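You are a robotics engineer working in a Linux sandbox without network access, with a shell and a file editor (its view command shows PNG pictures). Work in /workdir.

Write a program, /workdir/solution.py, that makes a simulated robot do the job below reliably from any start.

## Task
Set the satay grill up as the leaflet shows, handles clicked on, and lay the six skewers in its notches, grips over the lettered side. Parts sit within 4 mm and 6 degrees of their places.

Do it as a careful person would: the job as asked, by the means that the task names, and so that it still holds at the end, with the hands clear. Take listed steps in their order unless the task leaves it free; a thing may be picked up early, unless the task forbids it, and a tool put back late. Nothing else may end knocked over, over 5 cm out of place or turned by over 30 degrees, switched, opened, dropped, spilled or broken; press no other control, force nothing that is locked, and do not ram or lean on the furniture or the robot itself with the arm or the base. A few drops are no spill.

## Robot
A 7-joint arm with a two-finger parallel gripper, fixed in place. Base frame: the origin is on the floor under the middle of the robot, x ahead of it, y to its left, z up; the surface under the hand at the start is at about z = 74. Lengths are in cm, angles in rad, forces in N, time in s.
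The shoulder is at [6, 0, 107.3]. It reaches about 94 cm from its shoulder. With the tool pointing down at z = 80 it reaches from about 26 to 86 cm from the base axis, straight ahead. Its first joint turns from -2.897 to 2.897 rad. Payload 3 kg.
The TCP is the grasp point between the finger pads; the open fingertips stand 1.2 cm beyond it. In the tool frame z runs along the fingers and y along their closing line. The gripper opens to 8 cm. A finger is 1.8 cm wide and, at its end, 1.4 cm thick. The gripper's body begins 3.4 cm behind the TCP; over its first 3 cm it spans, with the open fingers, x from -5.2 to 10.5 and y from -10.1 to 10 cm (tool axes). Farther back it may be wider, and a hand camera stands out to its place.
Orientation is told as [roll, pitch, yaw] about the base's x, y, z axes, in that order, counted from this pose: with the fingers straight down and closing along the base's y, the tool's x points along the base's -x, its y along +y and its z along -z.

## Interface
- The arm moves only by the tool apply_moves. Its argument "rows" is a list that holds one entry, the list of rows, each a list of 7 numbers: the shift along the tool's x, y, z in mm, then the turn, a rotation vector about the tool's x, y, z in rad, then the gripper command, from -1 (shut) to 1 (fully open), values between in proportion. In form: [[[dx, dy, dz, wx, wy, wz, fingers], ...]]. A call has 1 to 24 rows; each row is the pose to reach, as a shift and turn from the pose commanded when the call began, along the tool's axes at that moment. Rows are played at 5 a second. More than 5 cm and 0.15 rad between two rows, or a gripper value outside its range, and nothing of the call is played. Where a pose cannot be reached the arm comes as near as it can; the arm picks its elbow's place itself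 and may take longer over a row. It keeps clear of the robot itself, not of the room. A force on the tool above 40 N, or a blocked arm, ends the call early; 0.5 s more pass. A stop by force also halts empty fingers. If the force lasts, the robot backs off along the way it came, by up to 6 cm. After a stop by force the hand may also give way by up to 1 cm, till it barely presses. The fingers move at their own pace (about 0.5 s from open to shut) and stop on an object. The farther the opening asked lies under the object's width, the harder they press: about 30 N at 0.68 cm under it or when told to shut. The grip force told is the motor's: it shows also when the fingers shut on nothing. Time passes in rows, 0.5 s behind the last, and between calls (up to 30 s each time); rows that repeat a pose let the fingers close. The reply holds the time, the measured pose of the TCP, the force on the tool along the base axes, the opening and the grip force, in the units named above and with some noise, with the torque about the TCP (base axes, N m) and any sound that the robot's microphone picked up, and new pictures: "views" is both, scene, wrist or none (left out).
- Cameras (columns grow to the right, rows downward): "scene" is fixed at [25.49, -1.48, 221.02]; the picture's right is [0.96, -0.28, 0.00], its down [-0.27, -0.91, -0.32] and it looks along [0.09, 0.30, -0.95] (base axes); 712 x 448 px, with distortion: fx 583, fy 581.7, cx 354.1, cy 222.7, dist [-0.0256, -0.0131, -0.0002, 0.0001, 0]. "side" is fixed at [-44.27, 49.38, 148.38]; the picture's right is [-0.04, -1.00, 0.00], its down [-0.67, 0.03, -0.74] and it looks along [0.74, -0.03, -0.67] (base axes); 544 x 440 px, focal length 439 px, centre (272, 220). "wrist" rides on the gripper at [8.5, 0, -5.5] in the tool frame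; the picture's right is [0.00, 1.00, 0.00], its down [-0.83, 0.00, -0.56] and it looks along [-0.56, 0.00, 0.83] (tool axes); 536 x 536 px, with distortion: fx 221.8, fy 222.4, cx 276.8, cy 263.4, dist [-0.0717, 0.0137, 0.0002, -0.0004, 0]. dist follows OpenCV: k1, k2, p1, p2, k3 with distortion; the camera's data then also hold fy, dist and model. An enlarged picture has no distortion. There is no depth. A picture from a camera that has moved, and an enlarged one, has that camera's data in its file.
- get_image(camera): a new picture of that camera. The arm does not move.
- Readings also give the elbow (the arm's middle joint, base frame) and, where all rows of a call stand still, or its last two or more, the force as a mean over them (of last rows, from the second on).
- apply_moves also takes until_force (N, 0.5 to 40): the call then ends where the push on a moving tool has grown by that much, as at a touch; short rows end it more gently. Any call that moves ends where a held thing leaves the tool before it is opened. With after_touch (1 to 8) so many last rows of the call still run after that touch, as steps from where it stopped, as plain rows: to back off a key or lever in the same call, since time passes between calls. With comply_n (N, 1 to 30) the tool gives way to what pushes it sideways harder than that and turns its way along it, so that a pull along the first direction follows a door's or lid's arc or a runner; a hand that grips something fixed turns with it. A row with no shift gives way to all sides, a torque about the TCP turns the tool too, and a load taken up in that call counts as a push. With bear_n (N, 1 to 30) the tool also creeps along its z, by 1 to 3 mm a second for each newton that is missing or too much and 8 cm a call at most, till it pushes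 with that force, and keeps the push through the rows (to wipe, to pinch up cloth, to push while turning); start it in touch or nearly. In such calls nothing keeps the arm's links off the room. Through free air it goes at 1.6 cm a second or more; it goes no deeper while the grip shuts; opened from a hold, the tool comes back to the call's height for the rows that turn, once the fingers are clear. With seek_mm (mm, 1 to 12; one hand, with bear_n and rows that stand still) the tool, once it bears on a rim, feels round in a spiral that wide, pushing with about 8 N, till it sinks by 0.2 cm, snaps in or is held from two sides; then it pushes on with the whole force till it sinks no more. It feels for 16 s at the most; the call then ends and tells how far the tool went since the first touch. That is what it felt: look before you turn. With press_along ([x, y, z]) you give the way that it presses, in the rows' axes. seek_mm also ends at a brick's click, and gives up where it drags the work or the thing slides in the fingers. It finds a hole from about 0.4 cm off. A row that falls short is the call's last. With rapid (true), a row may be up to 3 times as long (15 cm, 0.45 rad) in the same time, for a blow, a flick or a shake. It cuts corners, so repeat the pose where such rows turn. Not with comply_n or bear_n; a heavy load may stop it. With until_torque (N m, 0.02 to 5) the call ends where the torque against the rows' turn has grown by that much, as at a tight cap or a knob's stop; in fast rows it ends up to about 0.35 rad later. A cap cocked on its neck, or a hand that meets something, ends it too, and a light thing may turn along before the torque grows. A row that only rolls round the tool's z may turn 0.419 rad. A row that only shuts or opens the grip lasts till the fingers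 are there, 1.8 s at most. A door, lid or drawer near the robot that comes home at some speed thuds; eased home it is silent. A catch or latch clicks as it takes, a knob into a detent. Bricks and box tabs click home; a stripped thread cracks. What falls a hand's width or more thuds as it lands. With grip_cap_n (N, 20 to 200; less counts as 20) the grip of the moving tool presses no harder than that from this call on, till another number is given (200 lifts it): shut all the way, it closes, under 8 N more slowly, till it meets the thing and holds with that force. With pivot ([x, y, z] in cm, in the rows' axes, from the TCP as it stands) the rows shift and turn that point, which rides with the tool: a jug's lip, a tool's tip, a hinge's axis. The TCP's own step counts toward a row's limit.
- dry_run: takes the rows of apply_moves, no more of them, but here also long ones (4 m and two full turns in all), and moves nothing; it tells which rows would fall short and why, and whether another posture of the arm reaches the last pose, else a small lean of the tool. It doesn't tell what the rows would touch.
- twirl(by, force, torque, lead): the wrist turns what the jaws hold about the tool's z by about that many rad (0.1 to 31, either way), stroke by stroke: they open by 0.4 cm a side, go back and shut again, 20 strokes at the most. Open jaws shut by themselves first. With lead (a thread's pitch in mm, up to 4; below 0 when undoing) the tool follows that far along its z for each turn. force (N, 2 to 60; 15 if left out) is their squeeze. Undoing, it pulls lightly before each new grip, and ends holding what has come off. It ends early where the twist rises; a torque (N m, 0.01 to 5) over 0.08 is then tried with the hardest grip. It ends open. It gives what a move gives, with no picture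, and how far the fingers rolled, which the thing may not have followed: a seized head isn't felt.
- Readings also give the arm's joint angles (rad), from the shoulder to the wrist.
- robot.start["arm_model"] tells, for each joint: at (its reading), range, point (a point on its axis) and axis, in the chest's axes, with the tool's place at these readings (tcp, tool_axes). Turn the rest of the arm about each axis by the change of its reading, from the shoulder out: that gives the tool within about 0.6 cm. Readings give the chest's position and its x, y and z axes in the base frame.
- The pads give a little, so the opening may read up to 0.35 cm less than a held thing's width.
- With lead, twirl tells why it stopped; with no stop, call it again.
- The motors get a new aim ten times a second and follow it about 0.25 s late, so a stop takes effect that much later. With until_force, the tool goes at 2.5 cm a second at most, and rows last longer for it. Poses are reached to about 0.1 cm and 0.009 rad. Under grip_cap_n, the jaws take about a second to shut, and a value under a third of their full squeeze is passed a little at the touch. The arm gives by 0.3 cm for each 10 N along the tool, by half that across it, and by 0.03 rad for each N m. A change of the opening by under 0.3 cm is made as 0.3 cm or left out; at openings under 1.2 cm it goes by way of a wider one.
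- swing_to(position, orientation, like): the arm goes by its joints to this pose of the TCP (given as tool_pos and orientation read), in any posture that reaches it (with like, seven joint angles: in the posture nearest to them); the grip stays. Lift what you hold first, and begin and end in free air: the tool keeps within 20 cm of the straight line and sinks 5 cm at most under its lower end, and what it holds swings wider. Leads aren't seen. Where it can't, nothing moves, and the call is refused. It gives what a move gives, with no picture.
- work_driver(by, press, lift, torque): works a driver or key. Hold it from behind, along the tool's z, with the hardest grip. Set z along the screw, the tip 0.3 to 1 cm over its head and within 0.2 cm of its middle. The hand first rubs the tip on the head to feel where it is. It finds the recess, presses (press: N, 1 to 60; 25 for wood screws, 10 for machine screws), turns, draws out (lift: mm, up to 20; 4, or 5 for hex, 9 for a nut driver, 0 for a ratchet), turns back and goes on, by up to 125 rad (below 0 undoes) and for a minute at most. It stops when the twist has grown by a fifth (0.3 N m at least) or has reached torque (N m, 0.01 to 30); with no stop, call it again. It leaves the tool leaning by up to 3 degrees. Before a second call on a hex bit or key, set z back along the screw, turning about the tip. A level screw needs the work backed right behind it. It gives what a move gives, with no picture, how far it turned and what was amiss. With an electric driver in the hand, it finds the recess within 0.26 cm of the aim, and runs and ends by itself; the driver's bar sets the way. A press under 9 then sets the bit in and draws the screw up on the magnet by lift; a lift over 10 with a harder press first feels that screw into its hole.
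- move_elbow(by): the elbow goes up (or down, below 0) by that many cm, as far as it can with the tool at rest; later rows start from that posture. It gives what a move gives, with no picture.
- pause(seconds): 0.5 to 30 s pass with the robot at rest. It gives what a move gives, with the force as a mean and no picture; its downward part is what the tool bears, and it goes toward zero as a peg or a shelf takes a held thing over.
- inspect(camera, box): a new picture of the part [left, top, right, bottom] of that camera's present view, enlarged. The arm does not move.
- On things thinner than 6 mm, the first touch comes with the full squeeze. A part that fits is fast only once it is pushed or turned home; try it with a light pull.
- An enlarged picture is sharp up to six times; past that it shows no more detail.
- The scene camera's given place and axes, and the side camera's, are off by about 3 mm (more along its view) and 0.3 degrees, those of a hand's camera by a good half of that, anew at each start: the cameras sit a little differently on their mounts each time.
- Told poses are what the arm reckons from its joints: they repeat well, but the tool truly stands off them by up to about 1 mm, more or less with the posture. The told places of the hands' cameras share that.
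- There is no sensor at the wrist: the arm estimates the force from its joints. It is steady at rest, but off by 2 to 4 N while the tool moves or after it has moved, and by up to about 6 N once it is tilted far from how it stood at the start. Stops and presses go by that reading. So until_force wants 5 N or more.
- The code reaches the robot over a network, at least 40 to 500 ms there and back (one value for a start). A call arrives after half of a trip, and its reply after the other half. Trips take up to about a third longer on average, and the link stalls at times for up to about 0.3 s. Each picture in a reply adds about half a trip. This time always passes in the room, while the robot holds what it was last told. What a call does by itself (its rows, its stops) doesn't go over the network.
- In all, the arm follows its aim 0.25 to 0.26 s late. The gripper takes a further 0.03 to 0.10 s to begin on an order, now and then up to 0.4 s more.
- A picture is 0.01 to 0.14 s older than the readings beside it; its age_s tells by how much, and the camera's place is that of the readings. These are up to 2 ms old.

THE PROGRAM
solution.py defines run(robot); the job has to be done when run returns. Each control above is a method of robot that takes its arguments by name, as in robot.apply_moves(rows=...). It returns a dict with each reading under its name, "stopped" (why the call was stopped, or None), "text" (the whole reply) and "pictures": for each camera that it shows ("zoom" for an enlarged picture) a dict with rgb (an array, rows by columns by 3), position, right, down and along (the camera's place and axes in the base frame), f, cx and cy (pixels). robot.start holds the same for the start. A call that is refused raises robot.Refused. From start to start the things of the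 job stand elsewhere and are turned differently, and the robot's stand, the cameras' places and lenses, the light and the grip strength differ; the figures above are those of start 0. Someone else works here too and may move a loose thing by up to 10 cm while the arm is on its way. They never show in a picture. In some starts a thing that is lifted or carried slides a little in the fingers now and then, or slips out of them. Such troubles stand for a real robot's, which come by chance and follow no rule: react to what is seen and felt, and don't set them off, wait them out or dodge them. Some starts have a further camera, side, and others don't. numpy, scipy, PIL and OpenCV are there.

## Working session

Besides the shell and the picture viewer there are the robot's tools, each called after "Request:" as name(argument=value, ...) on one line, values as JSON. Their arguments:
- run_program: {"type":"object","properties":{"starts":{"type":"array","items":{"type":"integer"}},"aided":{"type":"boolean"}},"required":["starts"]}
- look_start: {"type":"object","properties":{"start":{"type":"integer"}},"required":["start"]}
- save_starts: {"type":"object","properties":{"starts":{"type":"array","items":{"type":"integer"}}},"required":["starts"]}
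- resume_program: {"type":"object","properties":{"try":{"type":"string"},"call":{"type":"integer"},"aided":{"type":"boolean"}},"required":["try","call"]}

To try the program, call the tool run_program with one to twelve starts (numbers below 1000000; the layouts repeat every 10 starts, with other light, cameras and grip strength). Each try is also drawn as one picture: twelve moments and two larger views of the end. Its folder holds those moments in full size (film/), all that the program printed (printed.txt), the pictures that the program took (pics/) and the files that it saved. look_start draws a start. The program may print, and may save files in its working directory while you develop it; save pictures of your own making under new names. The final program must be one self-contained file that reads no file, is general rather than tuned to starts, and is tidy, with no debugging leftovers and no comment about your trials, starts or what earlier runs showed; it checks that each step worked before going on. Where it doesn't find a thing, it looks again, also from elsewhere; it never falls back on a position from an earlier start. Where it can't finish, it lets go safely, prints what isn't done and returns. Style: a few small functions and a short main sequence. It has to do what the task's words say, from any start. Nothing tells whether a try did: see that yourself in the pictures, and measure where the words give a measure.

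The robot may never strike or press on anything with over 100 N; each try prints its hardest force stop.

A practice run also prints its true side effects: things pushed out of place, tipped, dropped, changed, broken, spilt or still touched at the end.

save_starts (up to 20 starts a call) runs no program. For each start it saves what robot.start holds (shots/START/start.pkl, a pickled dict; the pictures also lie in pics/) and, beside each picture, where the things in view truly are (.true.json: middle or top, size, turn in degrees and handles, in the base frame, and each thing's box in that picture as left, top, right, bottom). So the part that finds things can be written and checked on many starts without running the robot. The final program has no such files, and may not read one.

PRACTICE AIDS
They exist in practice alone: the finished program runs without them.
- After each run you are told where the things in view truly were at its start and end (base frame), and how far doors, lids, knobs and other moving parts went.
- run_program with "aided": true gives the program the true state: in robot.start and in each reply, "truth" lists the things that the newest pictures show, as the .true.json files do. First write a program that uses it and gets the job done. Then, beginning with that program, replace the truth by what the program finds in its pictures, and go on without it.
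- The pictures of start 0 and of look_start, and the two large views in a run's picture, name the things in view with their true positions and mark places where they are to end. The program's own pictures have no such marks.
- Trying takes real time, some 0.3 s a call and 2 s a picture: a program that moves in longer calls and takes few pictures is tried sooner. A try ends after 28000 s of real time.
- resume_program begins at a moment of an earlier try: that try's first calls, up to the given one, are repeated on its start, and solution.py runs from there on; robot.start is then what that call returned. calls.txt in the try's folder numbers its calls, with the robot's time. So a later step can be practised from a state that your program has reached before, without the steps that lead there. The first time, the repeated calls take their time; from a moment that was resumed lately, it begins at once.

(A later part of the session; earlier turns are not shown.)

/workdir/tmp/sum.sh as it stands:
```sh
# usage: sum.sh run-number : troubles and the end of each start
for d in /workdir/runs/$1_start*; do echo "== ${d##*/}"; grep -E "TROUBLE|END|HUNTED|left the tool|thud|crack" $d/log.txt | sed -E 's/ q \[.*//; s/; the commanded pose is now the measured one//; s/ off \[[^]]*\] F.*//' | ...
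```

```bash
cd /workdir; cat src/d_arm.py src/e_bench.py
```

```text
# ---------------------------------------------------------------- the arm

DOWN = np.diag([-1.0, 1.0, -1.0, 1.0])
FINGERTIP = 1.2
TWIST_MIDDLE, TWIST_RANGE = 0.78, 2.65
WRIST_BALL = 7.5 * unit(np.array(list(itertools.product(np.linspace(-1, 1, 7), np.linspace(-1, 1, 7), [-0.6]))))


def tool_at(x, y, z, yaw=0.0, pitch=0.0, roll=0.0):
    """A tool pose; at zero angles it points down, with the camera on its -x side."""
    return pose(x, y, z, yaw, pitch, roll) @ DOWN


def tips_at(x, y, z, yaw=0.0, pitch=0.0):
    """The tool pose that has the lowest edge of the fingertips at a point."""
    T = tool_at(0, 0, 0, yaw, pitch)
    return shifted(T, *([x, y, z] - apply(T, [0.9 * np.sign(-pitch), 0, FINGERTIP])))


class Arm:
    def __init__(self, robot):
        self.robot, self.reply = robot, robot.start
        self.shoulder = np.array(robot.start['chest position']) + robot.start['arm_model']['point'][1]
        self.cameras = {name: Camera() for name in robot.start['pictures']}
        self.asked_opening = self.opening

    @property
    def tool(self):
        return tool_at(*self.reply['tool_pos'], *self.reply['orientation'][::-1])

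    @property
    def opening(self):
        return self.reply['opening']

    def wrist(self, T):
        inwards = unit(apply(inv(T), self.shoulder)[:2])
        return apply(T, [*(8.8 * inwards), -20.7])

    def reaches(self, T):
        """Whether the wrist stays well inside its range of distance and twist."""
        x, y, _ = apply(inv(T), self.shoulder)
        stretch = self.wrist(T) - self.shoulder
        return norm(stretch[:2]) > 21.5 and norm(stretch) < 71 and abs(wrap(np.arctan2(y, x) - TWIST_MIDDLE)) < TWIST_RANGE

    def polar(self, T):
        """A pose as bearing and radius from the shoulder, height, twist and lean."""
        x, y, _ = T[:3, 3] - self.shoulder
        bearing = np.arctan2(y, x)
        turn = Rotation.from_matrix((pose(yaw=-bearing) @ T @ DOWN)[:3, :3])
        twist = TWIST_MIDDLE + wrap(2 * np.arctan2(*turn.as_quat()[2:]) - TWIST_MIDDLE)
        lean = (turn * Rotation.from_euler('z', -twist)).as_rotvec()
        return np.array([bearing, np.hypot(x, y), T[2, 3], twist, *lean[:2]])

    def from_polar(self, bearing, radius, z, twist=0.0, *lean):
        lean = lean or (0.0, 0.0)
        return pose(*self.shoulder[:2], z, bearing) @ step_pose([radius, 0, 0, *lean, 0]) @ tool_at(0, 0, 0, twist)

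    def arc(self, A, B):
        """Poses from A to B, going round the shoulder."""
        start, change = self.polar(A), self.polar(B) - self.polar(A)
        turn = np.hypot(change[0] + change[3], norm(change[4:]))
        count = int(max(np.hypot(change[0] * (start[1] + max(change[1], 0)), norm(change[1:3])) / 3, turn / 0.11)) + 1
        return [self.from_polar(*(start + change * i / count)) for i in range(count + 1)]

    @staticmethod
    def line(A, B, pace):
        """Poses from A to B, at most `pace` cm apart."""
        step = step_between(A, B)
        count = int(np.ceil(max(norm(step[:3]) / pace, norm(step[3:]) / min(0.12, 0.08 * pace), 1)))
        return [A @ step_pose(step * (i + 1) / count) for i in range(count)]

    def follow(self, path, **options):
        """Play a list of poses; returns whether it ran to its end."""
        fingers = float(np.clip(self.asked_opening / 4 - 1, -1, 1))
        for first in range(0, len(path), 24):
            tool = self.tool
            rows = [[*(step_between(tool, T) * [10, 10, 10, 1, 1, 1]).tolist(), fingers] for T in path[first:first + 24]]
            try:
                self.reply = self.robot.apply_moves(rows=[rows], **options)
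            except self.robot.Refused as refusal:
                raise Trouble(f'a move was refused ({refusal})') from None
            note_reply(self.reply, path[first:first + 24][-1])  #DEV
            if self.reply['stopped'] or norm(step_between(self.tool, path[first:first + 24][-1])[:3]) > 1.5:
                return False
        return True

    def move(self, T, pace=2.5, **options):
        return self.follow(self.line(self.tool, T, pace), **options)

    def settle(self, T):
        """Go to a pose close by, and trim away what the arm falls short of it."""
        for _ in range(3):
            error = step_between(self.tool, T)
            if norm(error[:3]) < 0.06 and norm(error[3:]) < 0.006:
                break
            self.move(T, 1.0)

    def rise(self, height, pace=2.0, **options):
        return self.move(shifted(self.tool, z=height), pace, **options)

    def set_opening(self, opening, **options):
        self.asked_opening = opening
        self.follow([self.tool] * 2, **options)

    def grips(self, width):
        """Whether the fingers press on something of that width."""
        return self.reply['finger_force'] > 2.5 and -min(0.45, width / 2) < self.opening - width < 0.3

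    def look(self, name='wrist'):
        reply = self.robot.get_image(camera=name)
        note_picture(self, name); dev_truth(reply)  #DEV
        return View(reply['pictures'][name], self.cameras[name], [(hand_shape(round(self.opening, 1)), self.tool)])


# ---------------------------------------------------------------- what stands where

# How far a pose may be off, along and about the thing's own axes.
FIRM = [0.1, 0.1, 0.03, 0.005, 0.005, 0.01]
SLID = [0.5, 0.1, 0.6, 0.02, 0.1, 0.015]
FLAT = [1, 1, 0.03, 0.005, 0.005, 0.1]
PROPPED = [1, 1, 0.15, 0.005, 0.02, 0.1]
ASKEW = [1, 1, 1, 0.2, 0.15, 0.1]


@dataclass(eq=False)
class Thing:
    """A thing at a place, which is counted from its holder if it stands in one."""
    kind: Kind
    place: np.ndarray = None
    holder: 'Thing' = None
    seat: Seat = None

    @property
    def pose(self):
        return self.holder.pose @ self.place if self.holder else self.place

    def put(self, T, holder=None, seat=None):
        self.place, self.holder, self.seat = inv(holder.pose) @ T if holder else T, holder, seat

    @property
    def grip_point(self):
        """The middle of the top of the piece that it is held by."""
        return apply(self.pose, [self.kind.hold.along[0], 0, self.kind.hold.top])


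class Ground:
    """The height of the table and of the things on it, cell by cell."""
    CELL, CELLS = 0.2, 800

    def __init__(self, centre, things):
        self.origin = centre[:2] - self.CELL * self.CELLS / 2
        self.tops = {0: np.full((self.CELLS,) * 2, centre[2], np.float32)}
        for thing in things:
            for solid, planes in zip(thing.kind.shape.solids, thing.kind.shape.planes):
                self.stamp(apply(thing.pose, solid.corners), planes @ inv(thing.pose))

    def cells(self, points):
        return np.clip(np.round((points[..., :2] - self.origin) / self.CELL).astype(int), 0, self.CELLS - 1)

    def stamp(self, corners, planes):
        low, high = self.cells(corners.min(axis=0) - 0.5), self.cells(corners.max(axis=0) + 0.5)
        x, y = (self.origin[i] + self.CELL * np.arange(low[i], high[i]) for i in (0, 1))
        top, bottom = np.inf, -np.inf
        for nx, ny, nz, offset in planes:
            z = (0.08 * np.hypot(nx, ny) - offset - nx * x[:, None] - ny * y) / (nz or 1e-9)
            top, bottom = (np.minimum(top, z), bottom) if nz >= 0 else (top, np.maximum(bottom, z))
        patch = self.tops[0][low[0]:high[0], low[1]:high[1]]
        patch[:] = np.where((top >= bottom) & (top > patch), top, patch)

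    def height(self, points, berth=0):
        """The greatest height within `berth` of each point."""
        if berth not in self.tops:
            disc = cv2.getStructuringElement(cv2.MORPH_ELLIPSE, (2 * round(berth / self.CELL) + 1,) * 2)
            self.tops[berth] = cv2.dilate(self.tops[0], disc)
        return self.tops[berth][tuple(np.moveaxis(self.cells(points), -1, 0))]

    def overlap(self, points, berth):
        """How far the points would have to rise to be clear."""
        return (self.height(points, berth) - points[:, 2]).max()


class Bench:
    """The arm, and what it knows about the things before it."""

    def __init__(self, robot):
        self.arm = Arm(robot)
        self.box, self.things, self.table = Thing(FIREBOX), [], []
        self.missing = [Thing(kind) for kind in (LEAFLET, BOARD, STAND, GRATE, HANDLE, LOG, SHRIMP, VEGETABLE)
                        for _ in range(kind.count)]
        self.held = self.grip = self.taken_from = None
        self.centre = np.array([*self.arm.tool[:2, 3], TABLE])

    def loose(self, kind):
        return [thing for thing in self.things if thing.kind is kind and not thing.seat]

    def empty(self, seats):
        return [seat for seat in seats if all(thing.seat is not seat for thing in self.things)]

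    def forget(self, thing):
        """Mark a thing as one that has to be looked for."""
        thing.put(thing.pose)
        self.things.remove(thing)
        self.missing.append(thing)

    def over_box(self, thing):
        return (np.abs(apply(inv(self.box.pose), thing.pose[:3, 3])[:2]) < [PEG_X + 1, WIDTH]).all()

    def overhang(self, point):
        """How far a point lies outside the stretch of table that things have been seen to stand on."""
        return (ConvexHull(self.table).equations @ [*point, 1]).max()

    def ground(self, *without):
        return Ground(self.centre, [thing for thing in self.things if thing not in (self.held, *without)])

    def neighbours(self, thing):
        """Shapes and poses of what may hide a thing's edges."""
        rails = [(RAIL.shape, thing.pose @ slot) for slot in STAND_SLOTS if thing.kind is STAND]
        return rails + [(other.kind.shape, other.pose) for other in self.things if other is not thing
                        and other.kind not in (LEAFLET, BOARD) and distance(other.pose, thing.pose) < 35]

    def is_free(self, T, opening, ground, berth=0.2):
        """Whether the arm reaches a pose, with the fingers, the hand and the wrist clear."""
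        if not self.arm.reaches(T):
            return False
        skin = hand_shape(round(opening, 1)).skin
        fingers, body = apply(T, skin[skin[:, 2] > -3.3]), apply(T, skin[(skin[:, 2] <= -3.3) & (skin[:, 2] > -11)])
        return ground.overlap(fingers, berth) < 0.2 and ground.overlap(np.vstack([body, self.arm.wrist(T) + WRIST_BALL]), 0.8) < -0.3

    def travel(self, T):
        """Go to a pose: straight up, round the shoulder no higher than is needed, and straight down."""
        arm, ground = self.arm, self.ground()
        load = hand_shape(round(max(arm.opening, arm.asked_opening), 1)).skin
        if self.held:
            load = np.vstack([load, apply(inv(self.grip), self.held.kind.shape.skin)])
        path = arm.arc(arm.tool, T)
        clouds = [np.vstack([apply(P, load), arm.wrist(P) + WRIST_BALL]) for P in path]
        z = [P[2, 3] + max(0, 1.5 + ground.overlap(cloud, 2.0), self.centre[2] + 5 - cloud[:, 2].min()) for P, cloud in zip(path, clouds)]
        z = ndimage.maximum_filter1d(z, 3)
        z = np.minimum(np.maximum.accumulate(z), np.maximum.accumulate(z[::-1])[::-1])
        path = [shifted(P, z=height - P[2, 3]) for P, height in zip(path, z)]
        legs = [[P for A, B in zip(path, path[1:]) for P in arm.line(A, B, 3.5)]]
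        legs = [arm.line(arm.tool, path[0], 2.0)] + legs + [arm.line(path[-1], T, 2.0)]
        for leg in legs:
            if norm(step_between(arm.tool, leg[-1])) > 0.3 and not arm.follow(leg):
                raise Trouble(f'the arm was stopped on its way ({arm.reply["stopped"]})')

    def look_from(self, T):
        self.travel(T)
        return self.arm.look()

    # ------------------------------------------------------------ finding the firebox

    def find_box(self):
        """Spot the firebox, from other places if need be, and measure it; returns the views taken."""
        arm = self.arm
        bearing, _, z = arm.polar(arm.tool)[:3]
        for turn in (0, -0.7, 0.7, -1.3, 1.3, 0.1):
            if turn:
                self.travel(arm.from_polar(np.clip(bearing + turn, -1.8, 1.8), 45, max(z, TABLE + 34)))
            spots = [spot for name in ('scene', 'wrist') for spot in Chart(arm.look(name), self.centre, 70).spot(FIREBOX, 0.75)]
            if spots:
                self.box.put(max(spots, key=lambda spot: spot[0])[1])
                self.things, self.centre = [self.box], self.box.pose[:3, 3].copy()
                if views := self.measure_box():
                    return views
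        raise Trouble('the firebox was not found')

    def measure_box(self):
        """Fit the firebox and the hand camera's mount together; returns the views taken, or None if that fails."""
        arm, box = self.arm, self.box
        bearing = arm.polar(box.pose)[0]
        views = [self.look_from(tool_at(*self.centre + [0, 0, height], bearing + twist) @ pose(9))
                 for twist, height in ((-1.5, 26), (0, 20), (1.5, 26), (3.1, 21))]
        spots = Chart(views[0], self.centre, 30).spot(FIREBOX)[:1]
        found = max((fit(FIREBOX.shape, T, views, [2, 2, 0.1, 1e-4, 1e-4, 0.1], 1.6) for T in [box.pose, *(T for _, T in spots)]),
                    key=lambda found: found.support)
        note('rough box', found, FIREBOX)  #DEV
        box.put(max((found.pose, found.pose @ pose(yaw=PI)), key=lambda T: lettering(T, views)))
        if not (found.good(0.25) and (rim := self.feel_rim())):
            return None
        found = fit(FIREBOX.shape, pose(*box.pose[:2, 3], rim - RIM, heading(box.pose)), views,
                    [1, 1, 0.01, 1e-4, 1e-4, 0.1], 0.8, mount_slack=[0.2] * 3 + [0.004] * 3)
        note('box', found, FIREBOX, six(arm.cameras['wrist'].mount))  #DEV
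        box.put(found.pose)
        self.centre = box.pose[:3, 3].copy()
        return views

    def feel_rim(self):
        """The height of the rim, by a light touch; None if it is not felt."""
        arm = self.arm
        rim = max((apply(self.box.pose, [0, side * (WIDTH - WALL / 2), RIM]) for side in SIDES), key=lambda point: norm(point[:2]))
        arm.asked_opening = 0
        self.travel(tips_at(*rim + [0, 0, 1.0], heading(arm.tool @ DOWN)))
        arm.rise(-2.0, 0.1, until_force=6)
        return arm.tool[2, 3] - FINGERTIP if arm.reply['stopped'] else None

    def view_box(self, twist=0.0):
        """Look down into the firebox and bring its place up to date, hunting for it if it has been moved."""
        arm, box = self.arm, self.box
        yaw = min((heading(box.pose) + side * PI / 2 for side in SIDES), key=lambda yaw: abs(wrap(yaw - arm.polar(box.pose)[0])))
        view = self.look_from(tool_at(*box.pose[:3, 3] + [0, 0, RIM + 13], yaw + twist))
        if not self.refit_box(view):
            guesses = [shifted(box.pose, x, y) @ pose(yaw=turn * DEG)
                       for x, y, turn in itertools.product(range(-9, 10, 3), range(-9, 10, 3), range(-36, 37, 12))]
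            found = hunt(FIREBOX.shape, guesses, [view], [2, 2, 0.01, 1e-4, 1e-4, 0.1])
            note('HUNTED box', found, FIREBOX)  #DEV
            if not found.good(0.5):
                raise Trouble('the firebox is not where it was')
            box.put(found.pose)
        return view

    def refit_box(self, view):
        """Trim the firebox's place; returns False if the view shows that it is not there."""
        found = fit(FIREBOX.shape, self.box.pose, [view], [0.2, 0.2, 0.03, 1e-4, 1e-4, 0.005], 0.5, self.neighbours(self.box))
        note('refit box', found, FIREBOX)  #DEV
        if found.good(0.5):
            self.box.put(found.pose)
        return found.support >= 0.5 or found.points < 60

    def refit_load(self):
        """See how the held part sits in the fingers, and where the firebox is."""
        thing = self.held
        if not self.arm.grips(thing.kind.hold.width):
            raise Trouble(f'the {thing.kind.name} has slipped')
        view = self.arm.look()
        thing.put(self.arm.tool @ inv(self.grip))
        found = fit_sparingly(thing.kind.shape, thing.pose, [view], [(FIRM, 0.3), (SLID, 1.2)], self.neighbours(thing))
        note('load', found, thing.kind, 'moved', inv(thing.pose) @ found.pose)  #DEV
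        if found.good(0.4):
            thing.put(found.pose)
            self.grip = inv(found.pose) @ self.arm.tool
        return self.refit_box(view)

    # ------------------------------------------------------------ finding the loose things

    def search(self, views=()):
        """Look for the missing things: round the place of one that was lost, then over the whole table."""
        arm = self.arm
        arm.asked_opening = 8
        for lost in [thing for thing in self.missing if thing.place is not None][:1]:
            self.take_stock([self.look_from(T) for T in self.viewpoints(lost.pose)])
        for turns, radius, height in (((-0.55, 0.55), 52, 36), ((-1.0, 0, 1.0), 46, 30)):
            if not any(thing.kind.hold for thing in self.missing):
                break
            views, bearings = list(views), arm.polar(self.box.pose)[0] + np.array(turns)
            for bearing in min(bearings, bearings[::-1], key=lambda order: abs(order[0] - arm.polar(arm.tool)[0])):
                views += [self.look_from(arm.from_polar(bearing, radius, self.centre[2] + height)), arm.look('scene')]
            self.take_stock(views)

    def viewpoints(self, T):
        """Three poses from which the hand's camera looks at a place from different sides."""
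        bearing, radius = self.arm.polar(T)[:2]
        ground = self.ground()
        poses = [self.arm.from_polar(bearing, np.clip(radius, 32, 60), self.centre[2] + 22, twist) @ pose(4)
                 for twist in np.linspace(-1.3, 2.5, 9)]
        poses = [T for T in poses if self.is_free(T, 8, ground)]
        return poses[::max((len(poses) - 1) // 2, 1)]

    def take_stock(self, views):
        """Place the missing things that these views show."""
        charts = [Chart(view, self.centre, min(65, 1.3 * (view.eye[2] - self.centre[2]) + distance(view.frame, self.box.pose)))
                  for view in views]
        close = [view for view in views if view.camera is self.arm.cameras['wrist']]
        for kind in dict.fromkeys(thing.kind for thing in self.missing):
            spots = sorted((spot for chart in charts for spot in self.sightings(kind, chart)), key=lambda spot: -spot[0])
            finds = [(score, self.refit(self.at_rest(kind, T), close, 1.6))
                     for score, T in apart(spots)[:kind.count + 5] if not self.taken(kind, T)]
            note('finds', kind, [(round(score, 2), round(found.support, 2), found.points) for score, found in finds])  #DEV
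            for score, found in sorted(finds, key=lambda find: -find[0] - find[1].support):
                wanted = [thing for thing in self.missing if thing.kind is kind]
                if wanted and found.good(max(0.4, 1.15 - score)) and not self.taken(kind, found.pose):
                    wanted[0].put(found.pose)
                    self.missing.remove(wanted[0])
                    self.things.append(wanted[0])
                    note('seen', found, kind)  #DEV
        self.table += [corner[:2] for thing in self.things for corner in apply(thing.pose, thing.kind.shape.solids[0].corners)]

    def taken(self, kind, T, but=None):
        """Whether a thing of that kind is known to lie there already."""
        return any(thing.kind is kind and thing is not but and distance(T, thing.pose) < 2.5
                   and abs(np.sin(PI * (heading(T) - heading(thing.pose)) / kind.period)) < 0.3 for thing in self.things)

    def sightings(self, kind, chart):
        """Spots that are neither behind the firebox or leaflet nor under the robot."""
        screens = [(thing.kind.shape, thing.pose) for thing in self.things
                   if thing.kind in (FIREBOX, LEAFLET) and thing.kind is not kind]
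        return [(score, T) for score, T in chart.spot(kind)
                if self.arm.polar(T)[1] > 20 and chart.view.clear_to(T[:3, 3] + [0, 0, 2.5], screens)]

    def at_rest(self, kind, T):
        """A thing at a spot; a skewer's food and its grip each lie on the table or on the board."""
        T = pose(*T[:2, 3], self.centre[2] + kind.rest, heading(T))
        for board in self.loose(BOARD) if kind.rest else ():
            ends = apply(inv(board.pose) @ T, [[-1.5, 0, 0], [kind.hold.along[0], 0, 0]])
            food, grip = BOARD_SIZE[2] * (np.abs(ends[:, :2]) < BOARD_SIZE[:2]).all(axis=1)
            T = shifted(T, z=food) @ pose(pitch=max(grip - food - 0.2, 0) / -kind.hold.along[0])
        return Thing(kind, T)

    def refit(self, thing, views, reach):
        """Fit a thing near its place; with several views a part may also turn out to lie askew."""
        trials = [(PROPPED if thing.kind.rest else FLAT, reach)] + [(ASKEW, 2.0)] * bool(len(views) > 1 and thing.kind.hold)
        return fit_sparingly(thing.kind.shape, thing.pose, views, trials, self.neighbours(thing))

    def locate(self, thing, view):
        """Find a thing in a close view, at its place or near it; if it is not there, it is missed from now on."""
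        guesses = [thing]
        if thing.holder:
            self.locate(thing.holder, view)
        else:
            for _, T in self.sightings(thing.kind, Chart(view, [*thing.pose[:2, 3], self.centre[2]], 26))[:3]:
                if distance(T, thing.pose) < 14 and not self.taken(thing.kind, T, thing):
                    turn = thing.kind.period * round(wrap(heading(thing.pose) - heading(T)) / thing.kind.period)
                    guesses.append(self.at_rest(thing.kind, T @ pose(yaw=turn)))
        self.things.remove(thing)
        found = max((self.refit(guess, [view], 1.0) for guess in guesses), key=lambda found: found.support * min(found.points, 40))
        self.things.append(thing)
        note('locate', found, thing.kind)  #DEV
        if not found.good(0.5):
            self.forget(thing)
            raise Trouble(f'the {thing.kind.name} is not where it was')
        thing.put(found.pose, thing.holder)


def hunt(shape, guesses, views, slack, others=()):
    """The best fit from many guesses."""
    fits = [fit(shape, T, views, slack, 2.0, others) for T in guesses]
    return max(fits, key=lambda found: found.support * min(found.points, 100))


def apart(spots):
    """The spots, less those that lie on an earlier one."""
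    return [(score, T) for i, (score, T) in enumerate(spots) if all(distance(T, U) > 2 for _, U in spots[:i])]


def lettering(box, views):
    """How much print there is on the firebox's -y wall."""
    view = min(views, key=lambda view: apply(inv(box), view.eye)[1])
    x, z = np.meshgrid(np.arange(-10, 10, 0.1), np.arange(3.2, 8.8, 0.2))
    light = view.colours(apply(box, np.stack([x, np.full_like(x, -WIDTH), z], -1)))[..., 0]
    return np.std(light - ndimage.uniform_filter1d(light, 30, axis=1))
```

```bash
cd /workdir; cat src/f_plans.py src/g_job.py tmp/devtail.py
```

```text
# ---------------------------------------------------------------- planning

@dataclass
class Plan:
    """Where the tool meets a thing, in the thing's frame; then it is to be slid by `shift` or put at `goal`."""
    thing: Thing
    grip: np.ndarray
    opening: float
    goal: np.ndarray = None
    shift: np.ndarray = None

    @property
    def tool(self):
        return self.thing.pose @ self.grip


def grips(kind):
    """The tool's poses for pinching a part, in the part's frame, the best first."""
    hold = kind.hold
    return [tool_at(x, 0, hold.tips + FINGERTIP * np.cos(pitch) + 0.9 * abs(np.sin(pitch)), yaw, pitch)
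            for pitch in hold.pitches for x in hold.along for yaw in hold.yaws]


def presses(kind):
    """The tool's poses for pressing on top of a part, in the part's frame, the best first."""
    spots = [*((x, kind.hold.top) for x in kind.hold.along), *kind.hold.ledges]
    return [tips_at(x, 0, z, yaw, pitch * DEG)
            for pitch in (0, 15, -15, 25, 35, 45) for x, z in spots for yaw in np.arange(24) * PI / 12]


def ways_in(bench, seat):
    """The pairs of grip and goal (in the firebox's frame) with which the hand can fill a seat."""
    kind = seat.kind
    ground = bench.ground(*(thing for thing in bench.things if thing.kind is kind))
    goals = [seat.place @ pose(yaw=yaw) for yaw in np.arange(0, 2 * PI, kind.period)]
    return [(grip, goal) for grip in grips(kind) for goal in goals
            if bench.is_free(shifted(bench.box.pose @ goal @ grip, z=seat.drop), kind.hold.width + kind.hold.release, ground, 0)]


def plan_grasp(bench, thing, ways, ground, shift=(0, 0), rooms=(1.6, 0.8, 0.35)):
    """The best grasp of a thing, as it would lie after a shift; None if there is none."""
    for room in rooms:
        for grip, goal in ways:
            if bench.is_free(shifted(thing.pose @ grip, *shift), thing.kind.hold.width + room, ground, 0.2 * (room > 0.5)):
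                return Plan(thing, grip, thing.kind.hold.width + room, goal)
    return None


def slides(bench, parts, ways, ground, obstacles):
    """Free shifts along the table after which the parts can be grasped with room to spare, the shortest first."""
    skin = np.vstack([apply(thing.pose, thing.kind.shape.skin) for thing in {*parts, parts[0].holder or parts[0]}])
    middle = skin.mean(axis=0)[:2]
    step, overhang = np.clip(obstacles.overlap(skin, 0.2) + 0.1, 0.4, 1.0), max(bench.overhang(middle) + 0.5, -2)
    found = []
    for bearing in np.arange(36) * PI / 18:
        graspable = 0
        for length in range(1, 35):
            shift = length * np.array([np.cos(bearing), np.sin(bearing)])
            if obstacles.overlap(skin + [*shift, 0], 0.2) > step or bench.overhang(middle + shift) > overhang:
                break
            graspable = graspable + 1 if all(plan_grasp(bench, part, ways, ground, shift, [1.6]) for part in parts) else 0
            if graspable == 3:
                found.append(shift)
                break
    return sorted(found, key=norm)


def plan_slide(bench, thing, shifts, ground):
    """The first of the shifts that the hand can follow: the stand is held by an end block, the rest pressed on top."""
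    opening = STAND.hold.width + 1.6 if thing.kind is STAND else 0.0
    holds = [grip for grip in (grips(STAND) if opening else presses(thing.kind)) if bench.is_free(thing.pose @ grip, opening, ground)]
    for shift, grip in itertools.product(shifts, holds):
        shares = np.linspace(1, 0, int(norm(shift)) + 2)
        if all(bench.is_free(shifted(thing.pose @ grip, *share * shift), opening, ground) for share in shares):
            return Plan(thing, grip, opening, shift=shift)
    return None


def plan_fetch(bench, seat):
    """A grasp of a part for the seat; failing that, a slide that brings one within grasp."""
    ways = ways_in(bench, seat)
    parts = sorted(bench.loose(seat.kind), key=lambda part: bench.arm.polar(pose(*part.grip_point))[1])
    parts = [part for part in parts if bench.over_box(part)] or parts
    for part in parts:
        if plan := plan_grasp(bench, part, ways, bench.ground(part)):
            return plan
    pushable = [thing for thing in bench.things if thing.kind.hold and thing.kind is not STAND and not thing.holder]
    for pushed in ([], pushable):
        for part in parts:
            mover = part.holder or part
            cargo = [other for other in parts if (other.holder or other) is mover]
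            ground = bench.ground(mover, *cargo)
            if plan := plan_slide(bench, mover, slides(bench, cargo, ways, ground, bench.ground(mover, *cargo, *pushed)), ground):
                return plan
    raise Trouble(f'no {seat.kind.name} can be reached' if parts else f'no {seat.kind.name} was found')


# ---------------------------------------------------------------- handling

def approach(bench, plan):
    """Bring the hand just over the planned spot; returns whether the thing is still where the plan took it to be."""
    arm, thing, planned = bench.arm, plan.thing, plan.tool
    arm.asked_opening = max(plan.opening, 4.0)
    bench.travel(shifted(planned, z=9))
    for height in (3.5, 1.0):
        bench.locate(thing, arm.look())
        if distance(plan.tool, planned) > 1 or not bench.is_free(shifted(plan.tool, z=0.2), plan.opening - 0.2, bench.ground(thing), 0):
            return False
        arm.asked_opening = plan.opening if height < 2 else arm.asked_opening
        arm.move(shifted(plan.tool, z=max(height, thing.kind.hold.top - thing.kind.hold.tips + 0.6)))
    return True


def lower(arm, T, pace=0.4):
    """Go down to a pose until something is felt; returns how far short of it the tool stopped."""
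    arm.move(T, pace, until_force=8)
    return arm.tool[2, 3] - T[2, 3]


def pinch(bench, plan):
    arm, hold = bench.arm, plan.thing.kind.hold
    arm.settle(shifted(plan.tool, z=arm.tool[2, 3] - plan.tool[2, 3]))
    short = lower(arm, plan.tool)
    if short > 0.4:
        raise Trouble(f'the fingers met something beside the {plan.thing.kind.name}')
    arm.set_opening(hold.shut, grip_cap_n=hold.force)
    note('pinch', plan.thing.kind, short, arm.opening, arm.reply['finger_force'])  #DEV
    if not arm.grips(hold.width):
        arm.set_opening(plan.opening)
        raise Trouble(f'the {plan.thing.kind.name} was not caught')


def slide(bench, plan):
    """Draw a thing along the table."""
    arm = bench.arm
    if plan.opening:
        pinch(bench, plan)
    elif lower(arm, shifted(plan.tool, z=-0.8), 0.2) < 0.1:
        raise Trouble(f'the {plan.thing.kind.name} was not felt')
    else:
        arm.rise(-0.15)
    start = arm.tool
    arm.move(shifted(start, *plan.shift), 0.5, until_force=15)
    plan.thing.put(shifted(plan.thing.pose, *(arm.tool - start)[:2, 3]))
    if plan.opening:
        arm.set_opening(plan.opening)
    arm.rise(4)


def pick(bench, plan):
    thing = plan.thing
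    pinch(bench, plan)
    bench.held, bench.grip = thing, shifted(plan.grip, z=bench.arm.tool[2, 3] - plan.tool[2, 3])
    bench.taken_from = thing.pose, thing.holder
    thing.put(thing.pose)


def let_go(bench, T, holder=None, seat=None):
    """Open the fingers on the held part, which then lies at T, and draw them out."""
    arm, hold = bench.arm, bench.held.kind.hold
    bench.held.put(T, holder, seat)
    bench.held = None
    arm.set_opening(hold.width + hold.release)
    arm.rise(hold.top - hold.tips + 1, 1.0)


def set_down(bench, T, holder=None):
    bench.travel(shifted(T @ bench.grip, z=3))
    bench.arm.settle(shifted(T @ bench.grip, z=3))
    lower(bench.arm, T @ bench.grip)
    let_go(bench, T, holder)


def free_hand(bench):
    """Put a part that is still held back where it was taken from; one that has slipped is missed from now on."""
    arm, thing = bench.arm, bench.held
    if thing and arm.grips(thing.kind.hold.width):
        set_down(bench, *bench.taken_from)
    elif thing:
        thing.put(arm.tool @ inv(bench.grip))
        bench.forget(thing)
        bench.held = None
        arm.rise(5, 1.0)


def is_near(A, B, reach):
    error = step_between(B, A)
    note('sits', error[:3], error[3:] / DEG)  #DEV
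    return norm(error[:2]) < reach and abs(error[2]) < 0.35 and norm(error[3:]) < 4 * DEG


def lay(bench, seat, goal):
    """Lower the held part into its seat, and let go once it is seen to be there."""
    arm, thing = bench.arm, bench.held

    def over(height, nudge=0.0):
        return shifted(bench.box.pose @ goal @ pose(nudge), z=height) @ bench.grip

    entry = max(RIM + 0.8 - goal[2, 3], 1.5)
    bench.travel(over(entry + 1.5))
    if not bench.refit_load():
        bench.view_box()
        bench.travel(over(entry + 1.5))
    for nudge in (0, 0, 0.12, -0.12, 0.25, -0.25):
        arm.move(over(entry))
        if not bench.refit_load():
            raise Trouble('the firebox is not where it was')
        arm.settle(over(entry, nudge))
        short = lower(arm, over(seat.drop, nudge))
        bench.refit_load()
        note('lowered', short)  #DEV
        if short < 0.3 and is_near(thing.pose, shifted(bench.box.pose @ goal, z=seat.drop), 0.35):
            return let_go(bench, bench.box.pose @ goal, bench.box, seat)
        arm.rise(entry - seat.drop - short, 1.0)
    raise Trouble(f'the {thing.kind.name} does not go into its place')


def click_on(bench, handle):
    """Press a handle down its pegs with shut fingers."""
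    arm = bench.arm
    home = tool_at(*handle.grip_point + [0, 0, FINGERTIP], heading(arm.tool @ DOWN))
    arm.set_opening(0)
    arm.move(shifted(home, z=1.8), 1.0)
    for force in (32, 38):
        arm.move(shifted(home, z=-1.2), 0.2, until_force=force)
        clicked = 'snap' in str(arm.reply.get('heard'))
        note('press', clicked, arm.tool[2, 3] - home[2, 3], arm.reply['force'])  #DEV
        arm.rise(3, 1.0)
        if clicked:
            return
    handle.put(handle.pose)
    raise Trouble('a handle does not click on')


# ---------------------------------------------------------------- the job

def review(bench, seats):
    """Look the firebox over; parts that are not in these seats as they should be count as loose again."""
    parts, views = [thing for thing in bench.things if thing.seat in seats], []
    bench.arm.asked_opening = 8
    for twist in (0.0, 1.3):
        views.append(bench.view_box(twist))
        fits = {part: bench.refit(part, views, 0.8) for part in parts}
        for part, found in fits.items(): note('review', found, part.kind, 'off', inv(part.pose) @ found.pose)  #DEV
        parts = [part for part, found in fits.items() if not (found.good(0.4) and is_near(found.pose, part.pose, 0.28))]
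        if not parts:
            return
    for part in parts:
        part.put(fits[part].pose)
        if not fits[part].good(0.4):
            bench.forget(part)
    raise Trouble(f'a {parts[0].kind.name} is not in its place')


def fetch(bench, seat):
    """Take up a part for the seat, sliding it within grasp first if need be; returns the plan that was followed."""
    for _ in range(6):
        plan = plan_fetch(bench, seat)
        note('PLAN', plan.thing.kind, plan.thing.pose, 'grip', plan.grip @ DOWN, plan.opening, plan.shift)  #DEV
        if approach(bench, plan):
            if plan.shift is None:
                pick(bench, plan)
                return plan
            slide(bench, plan)
    raise Trouble(f'no {seat.kind.name} could be brought within grasp')


def fill(bench, seats):
    """Put a part in each of the seats, starting afresh after any trouble."""
    troubles = 0
    while empty := bench.empty(seats):
        try:
            free_hand(bench)
            if any(thing.kind.hold for thing in bench.missing):
                bench.search()
            plan = fetch(bench, empty[0])
            lay(bench, empty[0], plan.goal)
            if plan.thing.kind is HANDLE:
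                click_on(bench, plan.thing)
            review(bench, seats)
        except Trouble as trouble:
            note('TROUBLE', trouble)  #DEV
            troubles += 1
            if troubles > 3 + len(seats):
                raise
            print(f'Trying again: {trouble}')


def return_stand(bench, home):
    """Slide the rail stand back if it had to be drawn aside."""
    for stand in bench.loose(STAND):
        for _ in range(4):
            if distance(stand.pose, home) < 1.5:
                return
            plan = plan_slide(bench, stand, [(home - stand.pose)[:2, 3]], bench.ground(stand))
            if plan and approach(bench, plan):
                slide(bench, plan)


def set_up(bench):
    bench.search(bench.find_box())
    stand = bench.loose(STAND)[0]
    bench.things += [Thing(RAIL, slot, stand) for slot in STAND_SLOTS]
    for seats in (HANDLE_SEATS, GRATE_SEATS, LOG_SEATS):
        fill(bench, seats)
    home = stand.pose
    fill(bench, RAIL_SEATS)
    return_stand(bench, home)
    fill(bench, SKEWER_SEATS)


def run(robot):
    bench = Bench(robot)
    dev_start(robot, bench)  #DEV
    try:
        set_up(bench)
    except Trouble as trouble:
        print(f'Stopped: {trouble}. Not in place:', ', '.join(seat.kind.name for seat in bench.empty(SEATS)))
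        free_hand(bench)
    dev_end(robot, bench)  #DEV


np.set_printoptions(precision=2, suppress=True, linewidth=200)
DEV = {'truth': {}, 'calls': 0, 'time': 0}
def six(T):
    r = Rotation.from_matrix(T[:3, :3]).as_euler('xyz', degrees=True)
    return np.r_[T[:3, 3], r[::-1]].round(2) + 0.0
def true_pose(t):
    n = t['name']; x, y, z = t['centre']; a = t['yaw'] * DEG
    if 'firebox' in n: return FIREBOX, pose(x, y, z - 5.1, a)
    if 'grate' in n: return GRATE, pose(x, y, z - 2.25, a + PI / 2)
    if 'log' in n: return LOG, pose(x, y, z - 1.7, a + PI / 2)
    if 'handle' in n: return HANDLE, pose(x, y, z - 1.2, a + PI / 2)
    if 'rail' in n: return RAIL, pose(x, y, z - 1.8, a)
    if 'skewer' in n: return (SHRIMP if 'shrimp' in n else VEGETABLE), pose(x, y, z, a + PI / 2) @ pose(2.4)
    return None, None
def note(*items):
    out = []
    for i, item in enumerate(items):
        if isinstance(item, Fit):
            out.append(f'{six(item.pose)} s={item.support:.2f} n={item.points}')
            if i + 1 < len(items) and isinstance(items[i + 1], Kind):
                kind = items[i + 1]
                near = [(T, t) for t in DEV['truth'] for k, T in [true_pose(t)] if k is kind]
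                if near:
                    T, t = min(near, key=lambda p: distance(p[0], item.pose))
                    e = six(inv(T) @ level(item.pose))[:4]
                    e[3] = (e[3] + kind.period / DEG / 2) % (kind.period / DEG) - kind.period / DEG / 2
                    out.append(f"err={e.round(1) + 0.0}" + (f" tilt={t['tilt']}" if t.get('tilt') else ''))
        elif isinstance(item, Kind): out.append(item.name)
        elif isinstance(item, np.ndarray) and item.shape == (4, 4): out.append(str(six(item)))
        elif isinstance(item, (float, np.floating)): out.append(f'{item:.3f}')
        else: out.append(str(item))
    line = f"[{DEV['calls']} {DEV['time']:.0f}s] " + ' '.join(' '.join(out).split()).replace('[ ', '[').replace(' ]', ']')
    if DEV.get('offline'): print(line)
    else:
        with open('log.txt', 'a') as f: f.write(line + '\n')
def note_reply(reply, goal):
    DEV['calls'] += 1; DEV['time'] = reply['time']
    extra = [line for line in reply['text'].split('\n') if line.split(':')[0] not in reply and not line.startswith('stops so far')]
    tool = tool_at(*reply['tool_pos'], *reply['orientation'][::-1]); err = step_between(goal, tool)
    if reply['stopped'] or reply.get('heard') or extra or norm(err[:3]) > 0.4 or norm(err[3:]) > 0.04:
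        note('  reply', reply['stopped'] or '', reply.get('heard', ''), ' | '.join(extra)[:170], 'at', tool, 'off', err, 'F', reply['force'], 'q', np.array(reply['joint angles']))
def note_picture(arm, name):
    DEV['calls'] += 1
    import json
    with open('looks.txt', 'a') as f:
        f.write(json.dumps([DEV['calls'], name, arm.opening, arm.tool.tolist(), arm.reply['elbow'], arm.cameras[name].mount.tolist(), dev_state()]) + '\n')
def dev_start(robot, bench):
    import json
    DEV['truth'] = robot.start.get('truth', []); json.dump(DEV['truth'], open('truth.json', 'w'))
    DEV['bench'] = bench
def dev_truth(reply):
    new = reply.get('truth') or []
    if new:
        DEV['truth'] = new
        import json
        with open('truths.txt', 'a') as f: f.write(json.dumps([DEV['calls'], new]) + '\n')
def dev_score(tr):
    B=[true_pose(t)[1] for t in tr if 'firebox' in t['name']][0]
    if DEV.get('bench') and abs(wrap(heading(B) - heading(DEV['bench'].box.pose))) > 2: B = B @ pose(yaw=PI)
    out = []; worst = 0
    for seat in SEATS:
        P = seat.place.copy()
        if seat.kind is LOG: P[0, 3] = np.sign(P[0, 3]) * (9.3 if abs(P[0, 3]) > 6 else 3.9)
        c = [(T, t) for t in tr for k, T in [true_pose(t)] if k is seat.kind]
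        if not c: out.append(seat.kind.name[:4] + '?'); continue
        T, t = min(c, key=lambda p: distance(p[0], B @ P))
        e = (inv(B) @ T)[:3, 3] - P[:3, 3]; a = ((heading(T) - heading(B @ P)) / DEG + seat.kind.period / DEG / 2) % (seat.kind.period / DEG) - seat.kind.period / DEG / 2
        worst = max(worst, norm(e))
        if norm(e) > 0.25 or abs(a) > 3 or t['tilt'] > 3: out.append(f"{seat.kind.name[:4]}{P[0, 3]:.0f} {e.round(1) + 0.0} a{a:.0f} t{t['tilt']}")
    return f'worst {worst:.2f} ' + '; '.join(out[:5])
def dev_end(robot, bench):
    if not robot.start.get('truth'): return note('END')
    tr = []
    for cam in bench.arm.cameras:
        tr += [t for t in robot.get_image(camera=cam).get('truth', []) if t['centre'] not in [u['centre'] for u in tr]]
    note('END', dev_score(tr))
def dev_state():
    b = DEV.get('bench')
    if not b: return None
    ix = lambda t: b.things.index(t) if t in b.things else None
    return dict(things=[(t.kind.name, t.place.tolist(), ix(t.holder)) for t in b.things], held=ix(b.held), grip=b.grip.tolist() if b.held else None, centre=b.centre.tolist())
```

View /workdir/start0/pics/000_scene.png

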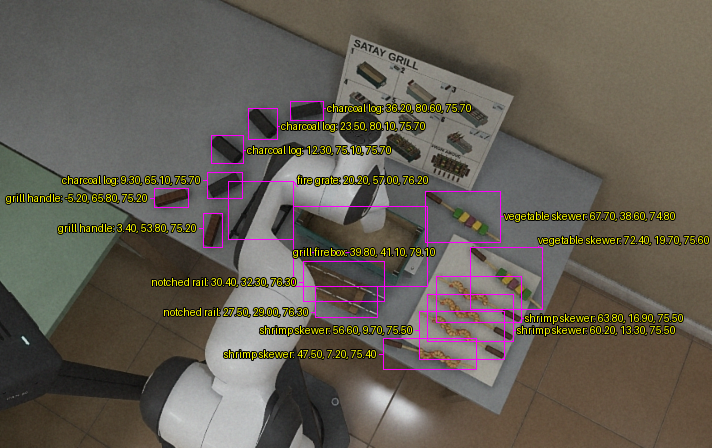

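```bash
cd /workdir; ls runs | tail -8; sh tmp/sum.sh 018
```

```text
016_start39
017_start33
018_start40
018_start41
018_start42
018_start44
018_start45
018_start46
== 018_start40
[40 84s] TROUBLE the firebox is not where it was
[62 107s] TROUBLE the firebox is not where it was
[89 138s] TROUBLE the firebox is not where it was
[116 168s] TROUBLE the firebox is not where it was
[136 190s] TROUBLE the firebox is not where it was
[160 216s] TROUBLE the firebox is not where it was
[167 226s] END worst 53.95 hand-16 [-18.1 -17.2 -6.4] a16 t0; hand16 [-50.7 -17.2 -6.4] a16 t0; grat0 [-25.1 -3.1 -4.2] a-88 t0; log-9 [-29.2 -5.3 -4.8] a-31 t0; log9 [-40.2 24.8 -4.8] a-47 t0
== 018_start41
[39 92s] HUNTED box [45.09 23.73 74.04 -47.61 0. 0.] s=0.65 n=171 err=[-0.2 -14.2 0. -0.6] firebox
[43 124s] TROUBLE the firebox is not where it was
[59 149s] reply stopped in row 14: the held thing left the tool at [30.52 38.63 86.46 -111.47 0. -180.]
[84 188s] HUNTED box [55.64 33.27 74.04 -48.06 0. 0.] s=0.41 n=313 err=[0. 0. 0. -1.1] firebox
[84 188s] TROUBLE the firebox is not where it was
[106 240s] HUNTED box [55.64 33.22 74.04 -47.99 0. 0.] s=0.42 n=311 err=[0.1 0. 0. -1.] firebox
[106 240s] TROUBLE the firebox is not where it was
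[125 296s] HUNTED box [55.67 33.3 74.04 -47.62 0. 0.] s=0.39 n=310 err=[0. 0. 0. -0.6] firebox
[125 296s] TROUBLE the firebox is not where it was
[148 357s] HUNTED box [55.63 33.31 74.04 -47.48 0. 0.] s=0.41 n=314 err=[0. 0. 0. -0.5] firebox
[148 357s] TROUBLE the firebox is not where it was
[156 388s] END worst 42.41 hand-16 [-5. -15.5 -6.2] a55 t5; hand16 [-37.6 -15.5 -6.2] a55 t5; grat0 [-29.6 -0.4 -4.2] a-73 t0; log-9 [-3.8 11.5 -4.8] a-87 t0; log9 [-22.4 11.5 -4.8] a-87 t0
== 018_start42
[365 558s] reply stopped in row 3: the held thing left the tool at [73.18 -1.09 80.52 -50. 0.23 -179.48]
[414 642s] reply stopped in row 4: the held thing left the tool at [70.26 33.6 81.35 134.68 -28.82 179.6]
[520 782s] TROUBLE a shrimp skewer is not in its place
[543 805s] END worst 0.28 log-9 [-0.2 0.1 0.] a-3 t0
== 018_start44
[55 113s] TROUBLE a handle is not in its place
[109 188s] TROUBLE a handle does not click on
[115 194s] TROUBLE the handle is not where it was
[142 244s] TROUBLE the handle is not where it was
[166 288s] TROUBLE no handle was found
[191 338s] TROUBLE no handle was found
[191 338s] END worst 49.99 hand16 [-32.6 0. 0.] a-1 t0; grat0 [-26.7 -1.3 -4.2] a89 t0; log-9 [-31.1 1.6 -4.8] a-27 t0; log9 [-49.7 1.6 -4.8] a-27 t0; log-4 [-36.5 1.6 -4.8] a-27 t0
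== 018_start45
[89 170s] reply stopped in row 3: the held thing left the tool at [28.24 65.87 83.13 -47.07 0.23 179.71]
[108 208s] reply stopped in row 3: the held thing left the tool at [28.42 66.08 83.08 -47.07 -0.23 -179.83]
[243 425s] TROUBLE a log is not in its place
[243 425s] TROUBLE no log can be reached
[243 425s] TROUBLE no log can be reached
[243 425s] TROUBLE no log can be reached
[243 425s] TROUBLE no log can be reached
[243 425s] TROUBLE no log can be reached
[243 425s] TROUBLE no log can be reached
[243 425s] TROUBLE no log can be reached
[243 425s] END worst 46.51 log9 [0.2 0.2 0.] a7 t0; rail0 [-3.1 -7.2 -7.7] a-4 t0; rail0 [-3.1 -19.9 -7.7] a-4 t0; vege-7 [41. -1.7 -9.5] a85 t0; shri-11 [45. -6.8 -9.5] a85 t0
== 018_start46
[103 182s] TROUBLE the log is not where it was
[291 448s] TROUBLE the rail does not go into its place
[390 595s] TROUBLE a vegetable skewer is not in its place
[418 631s] reply stopped in row 3: the held thing left the tool at [55.91 -5.55 80.54 -51.49 0.8 179.89]
[434 663s] TROUBLE the fingers met something beside the shrimp skewer
[444 675s] TROUBLE the fingers met something beside the shrimp skewer
[451 683s] TROUBLE the fingers met something beside the shrimp skewer
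[498 742s] TROUBLE a shrimp skewer is not in its place
[519 769s] TROUBLE the arm was stopped on its way (None)
[520 772s] TROUBLE the arm was stopped on its way (None)
[521 775s] TROUBLE the arm was stopped on its way (None)
[522 778s] TROUBLE the arm was stopped on its way (None)
```

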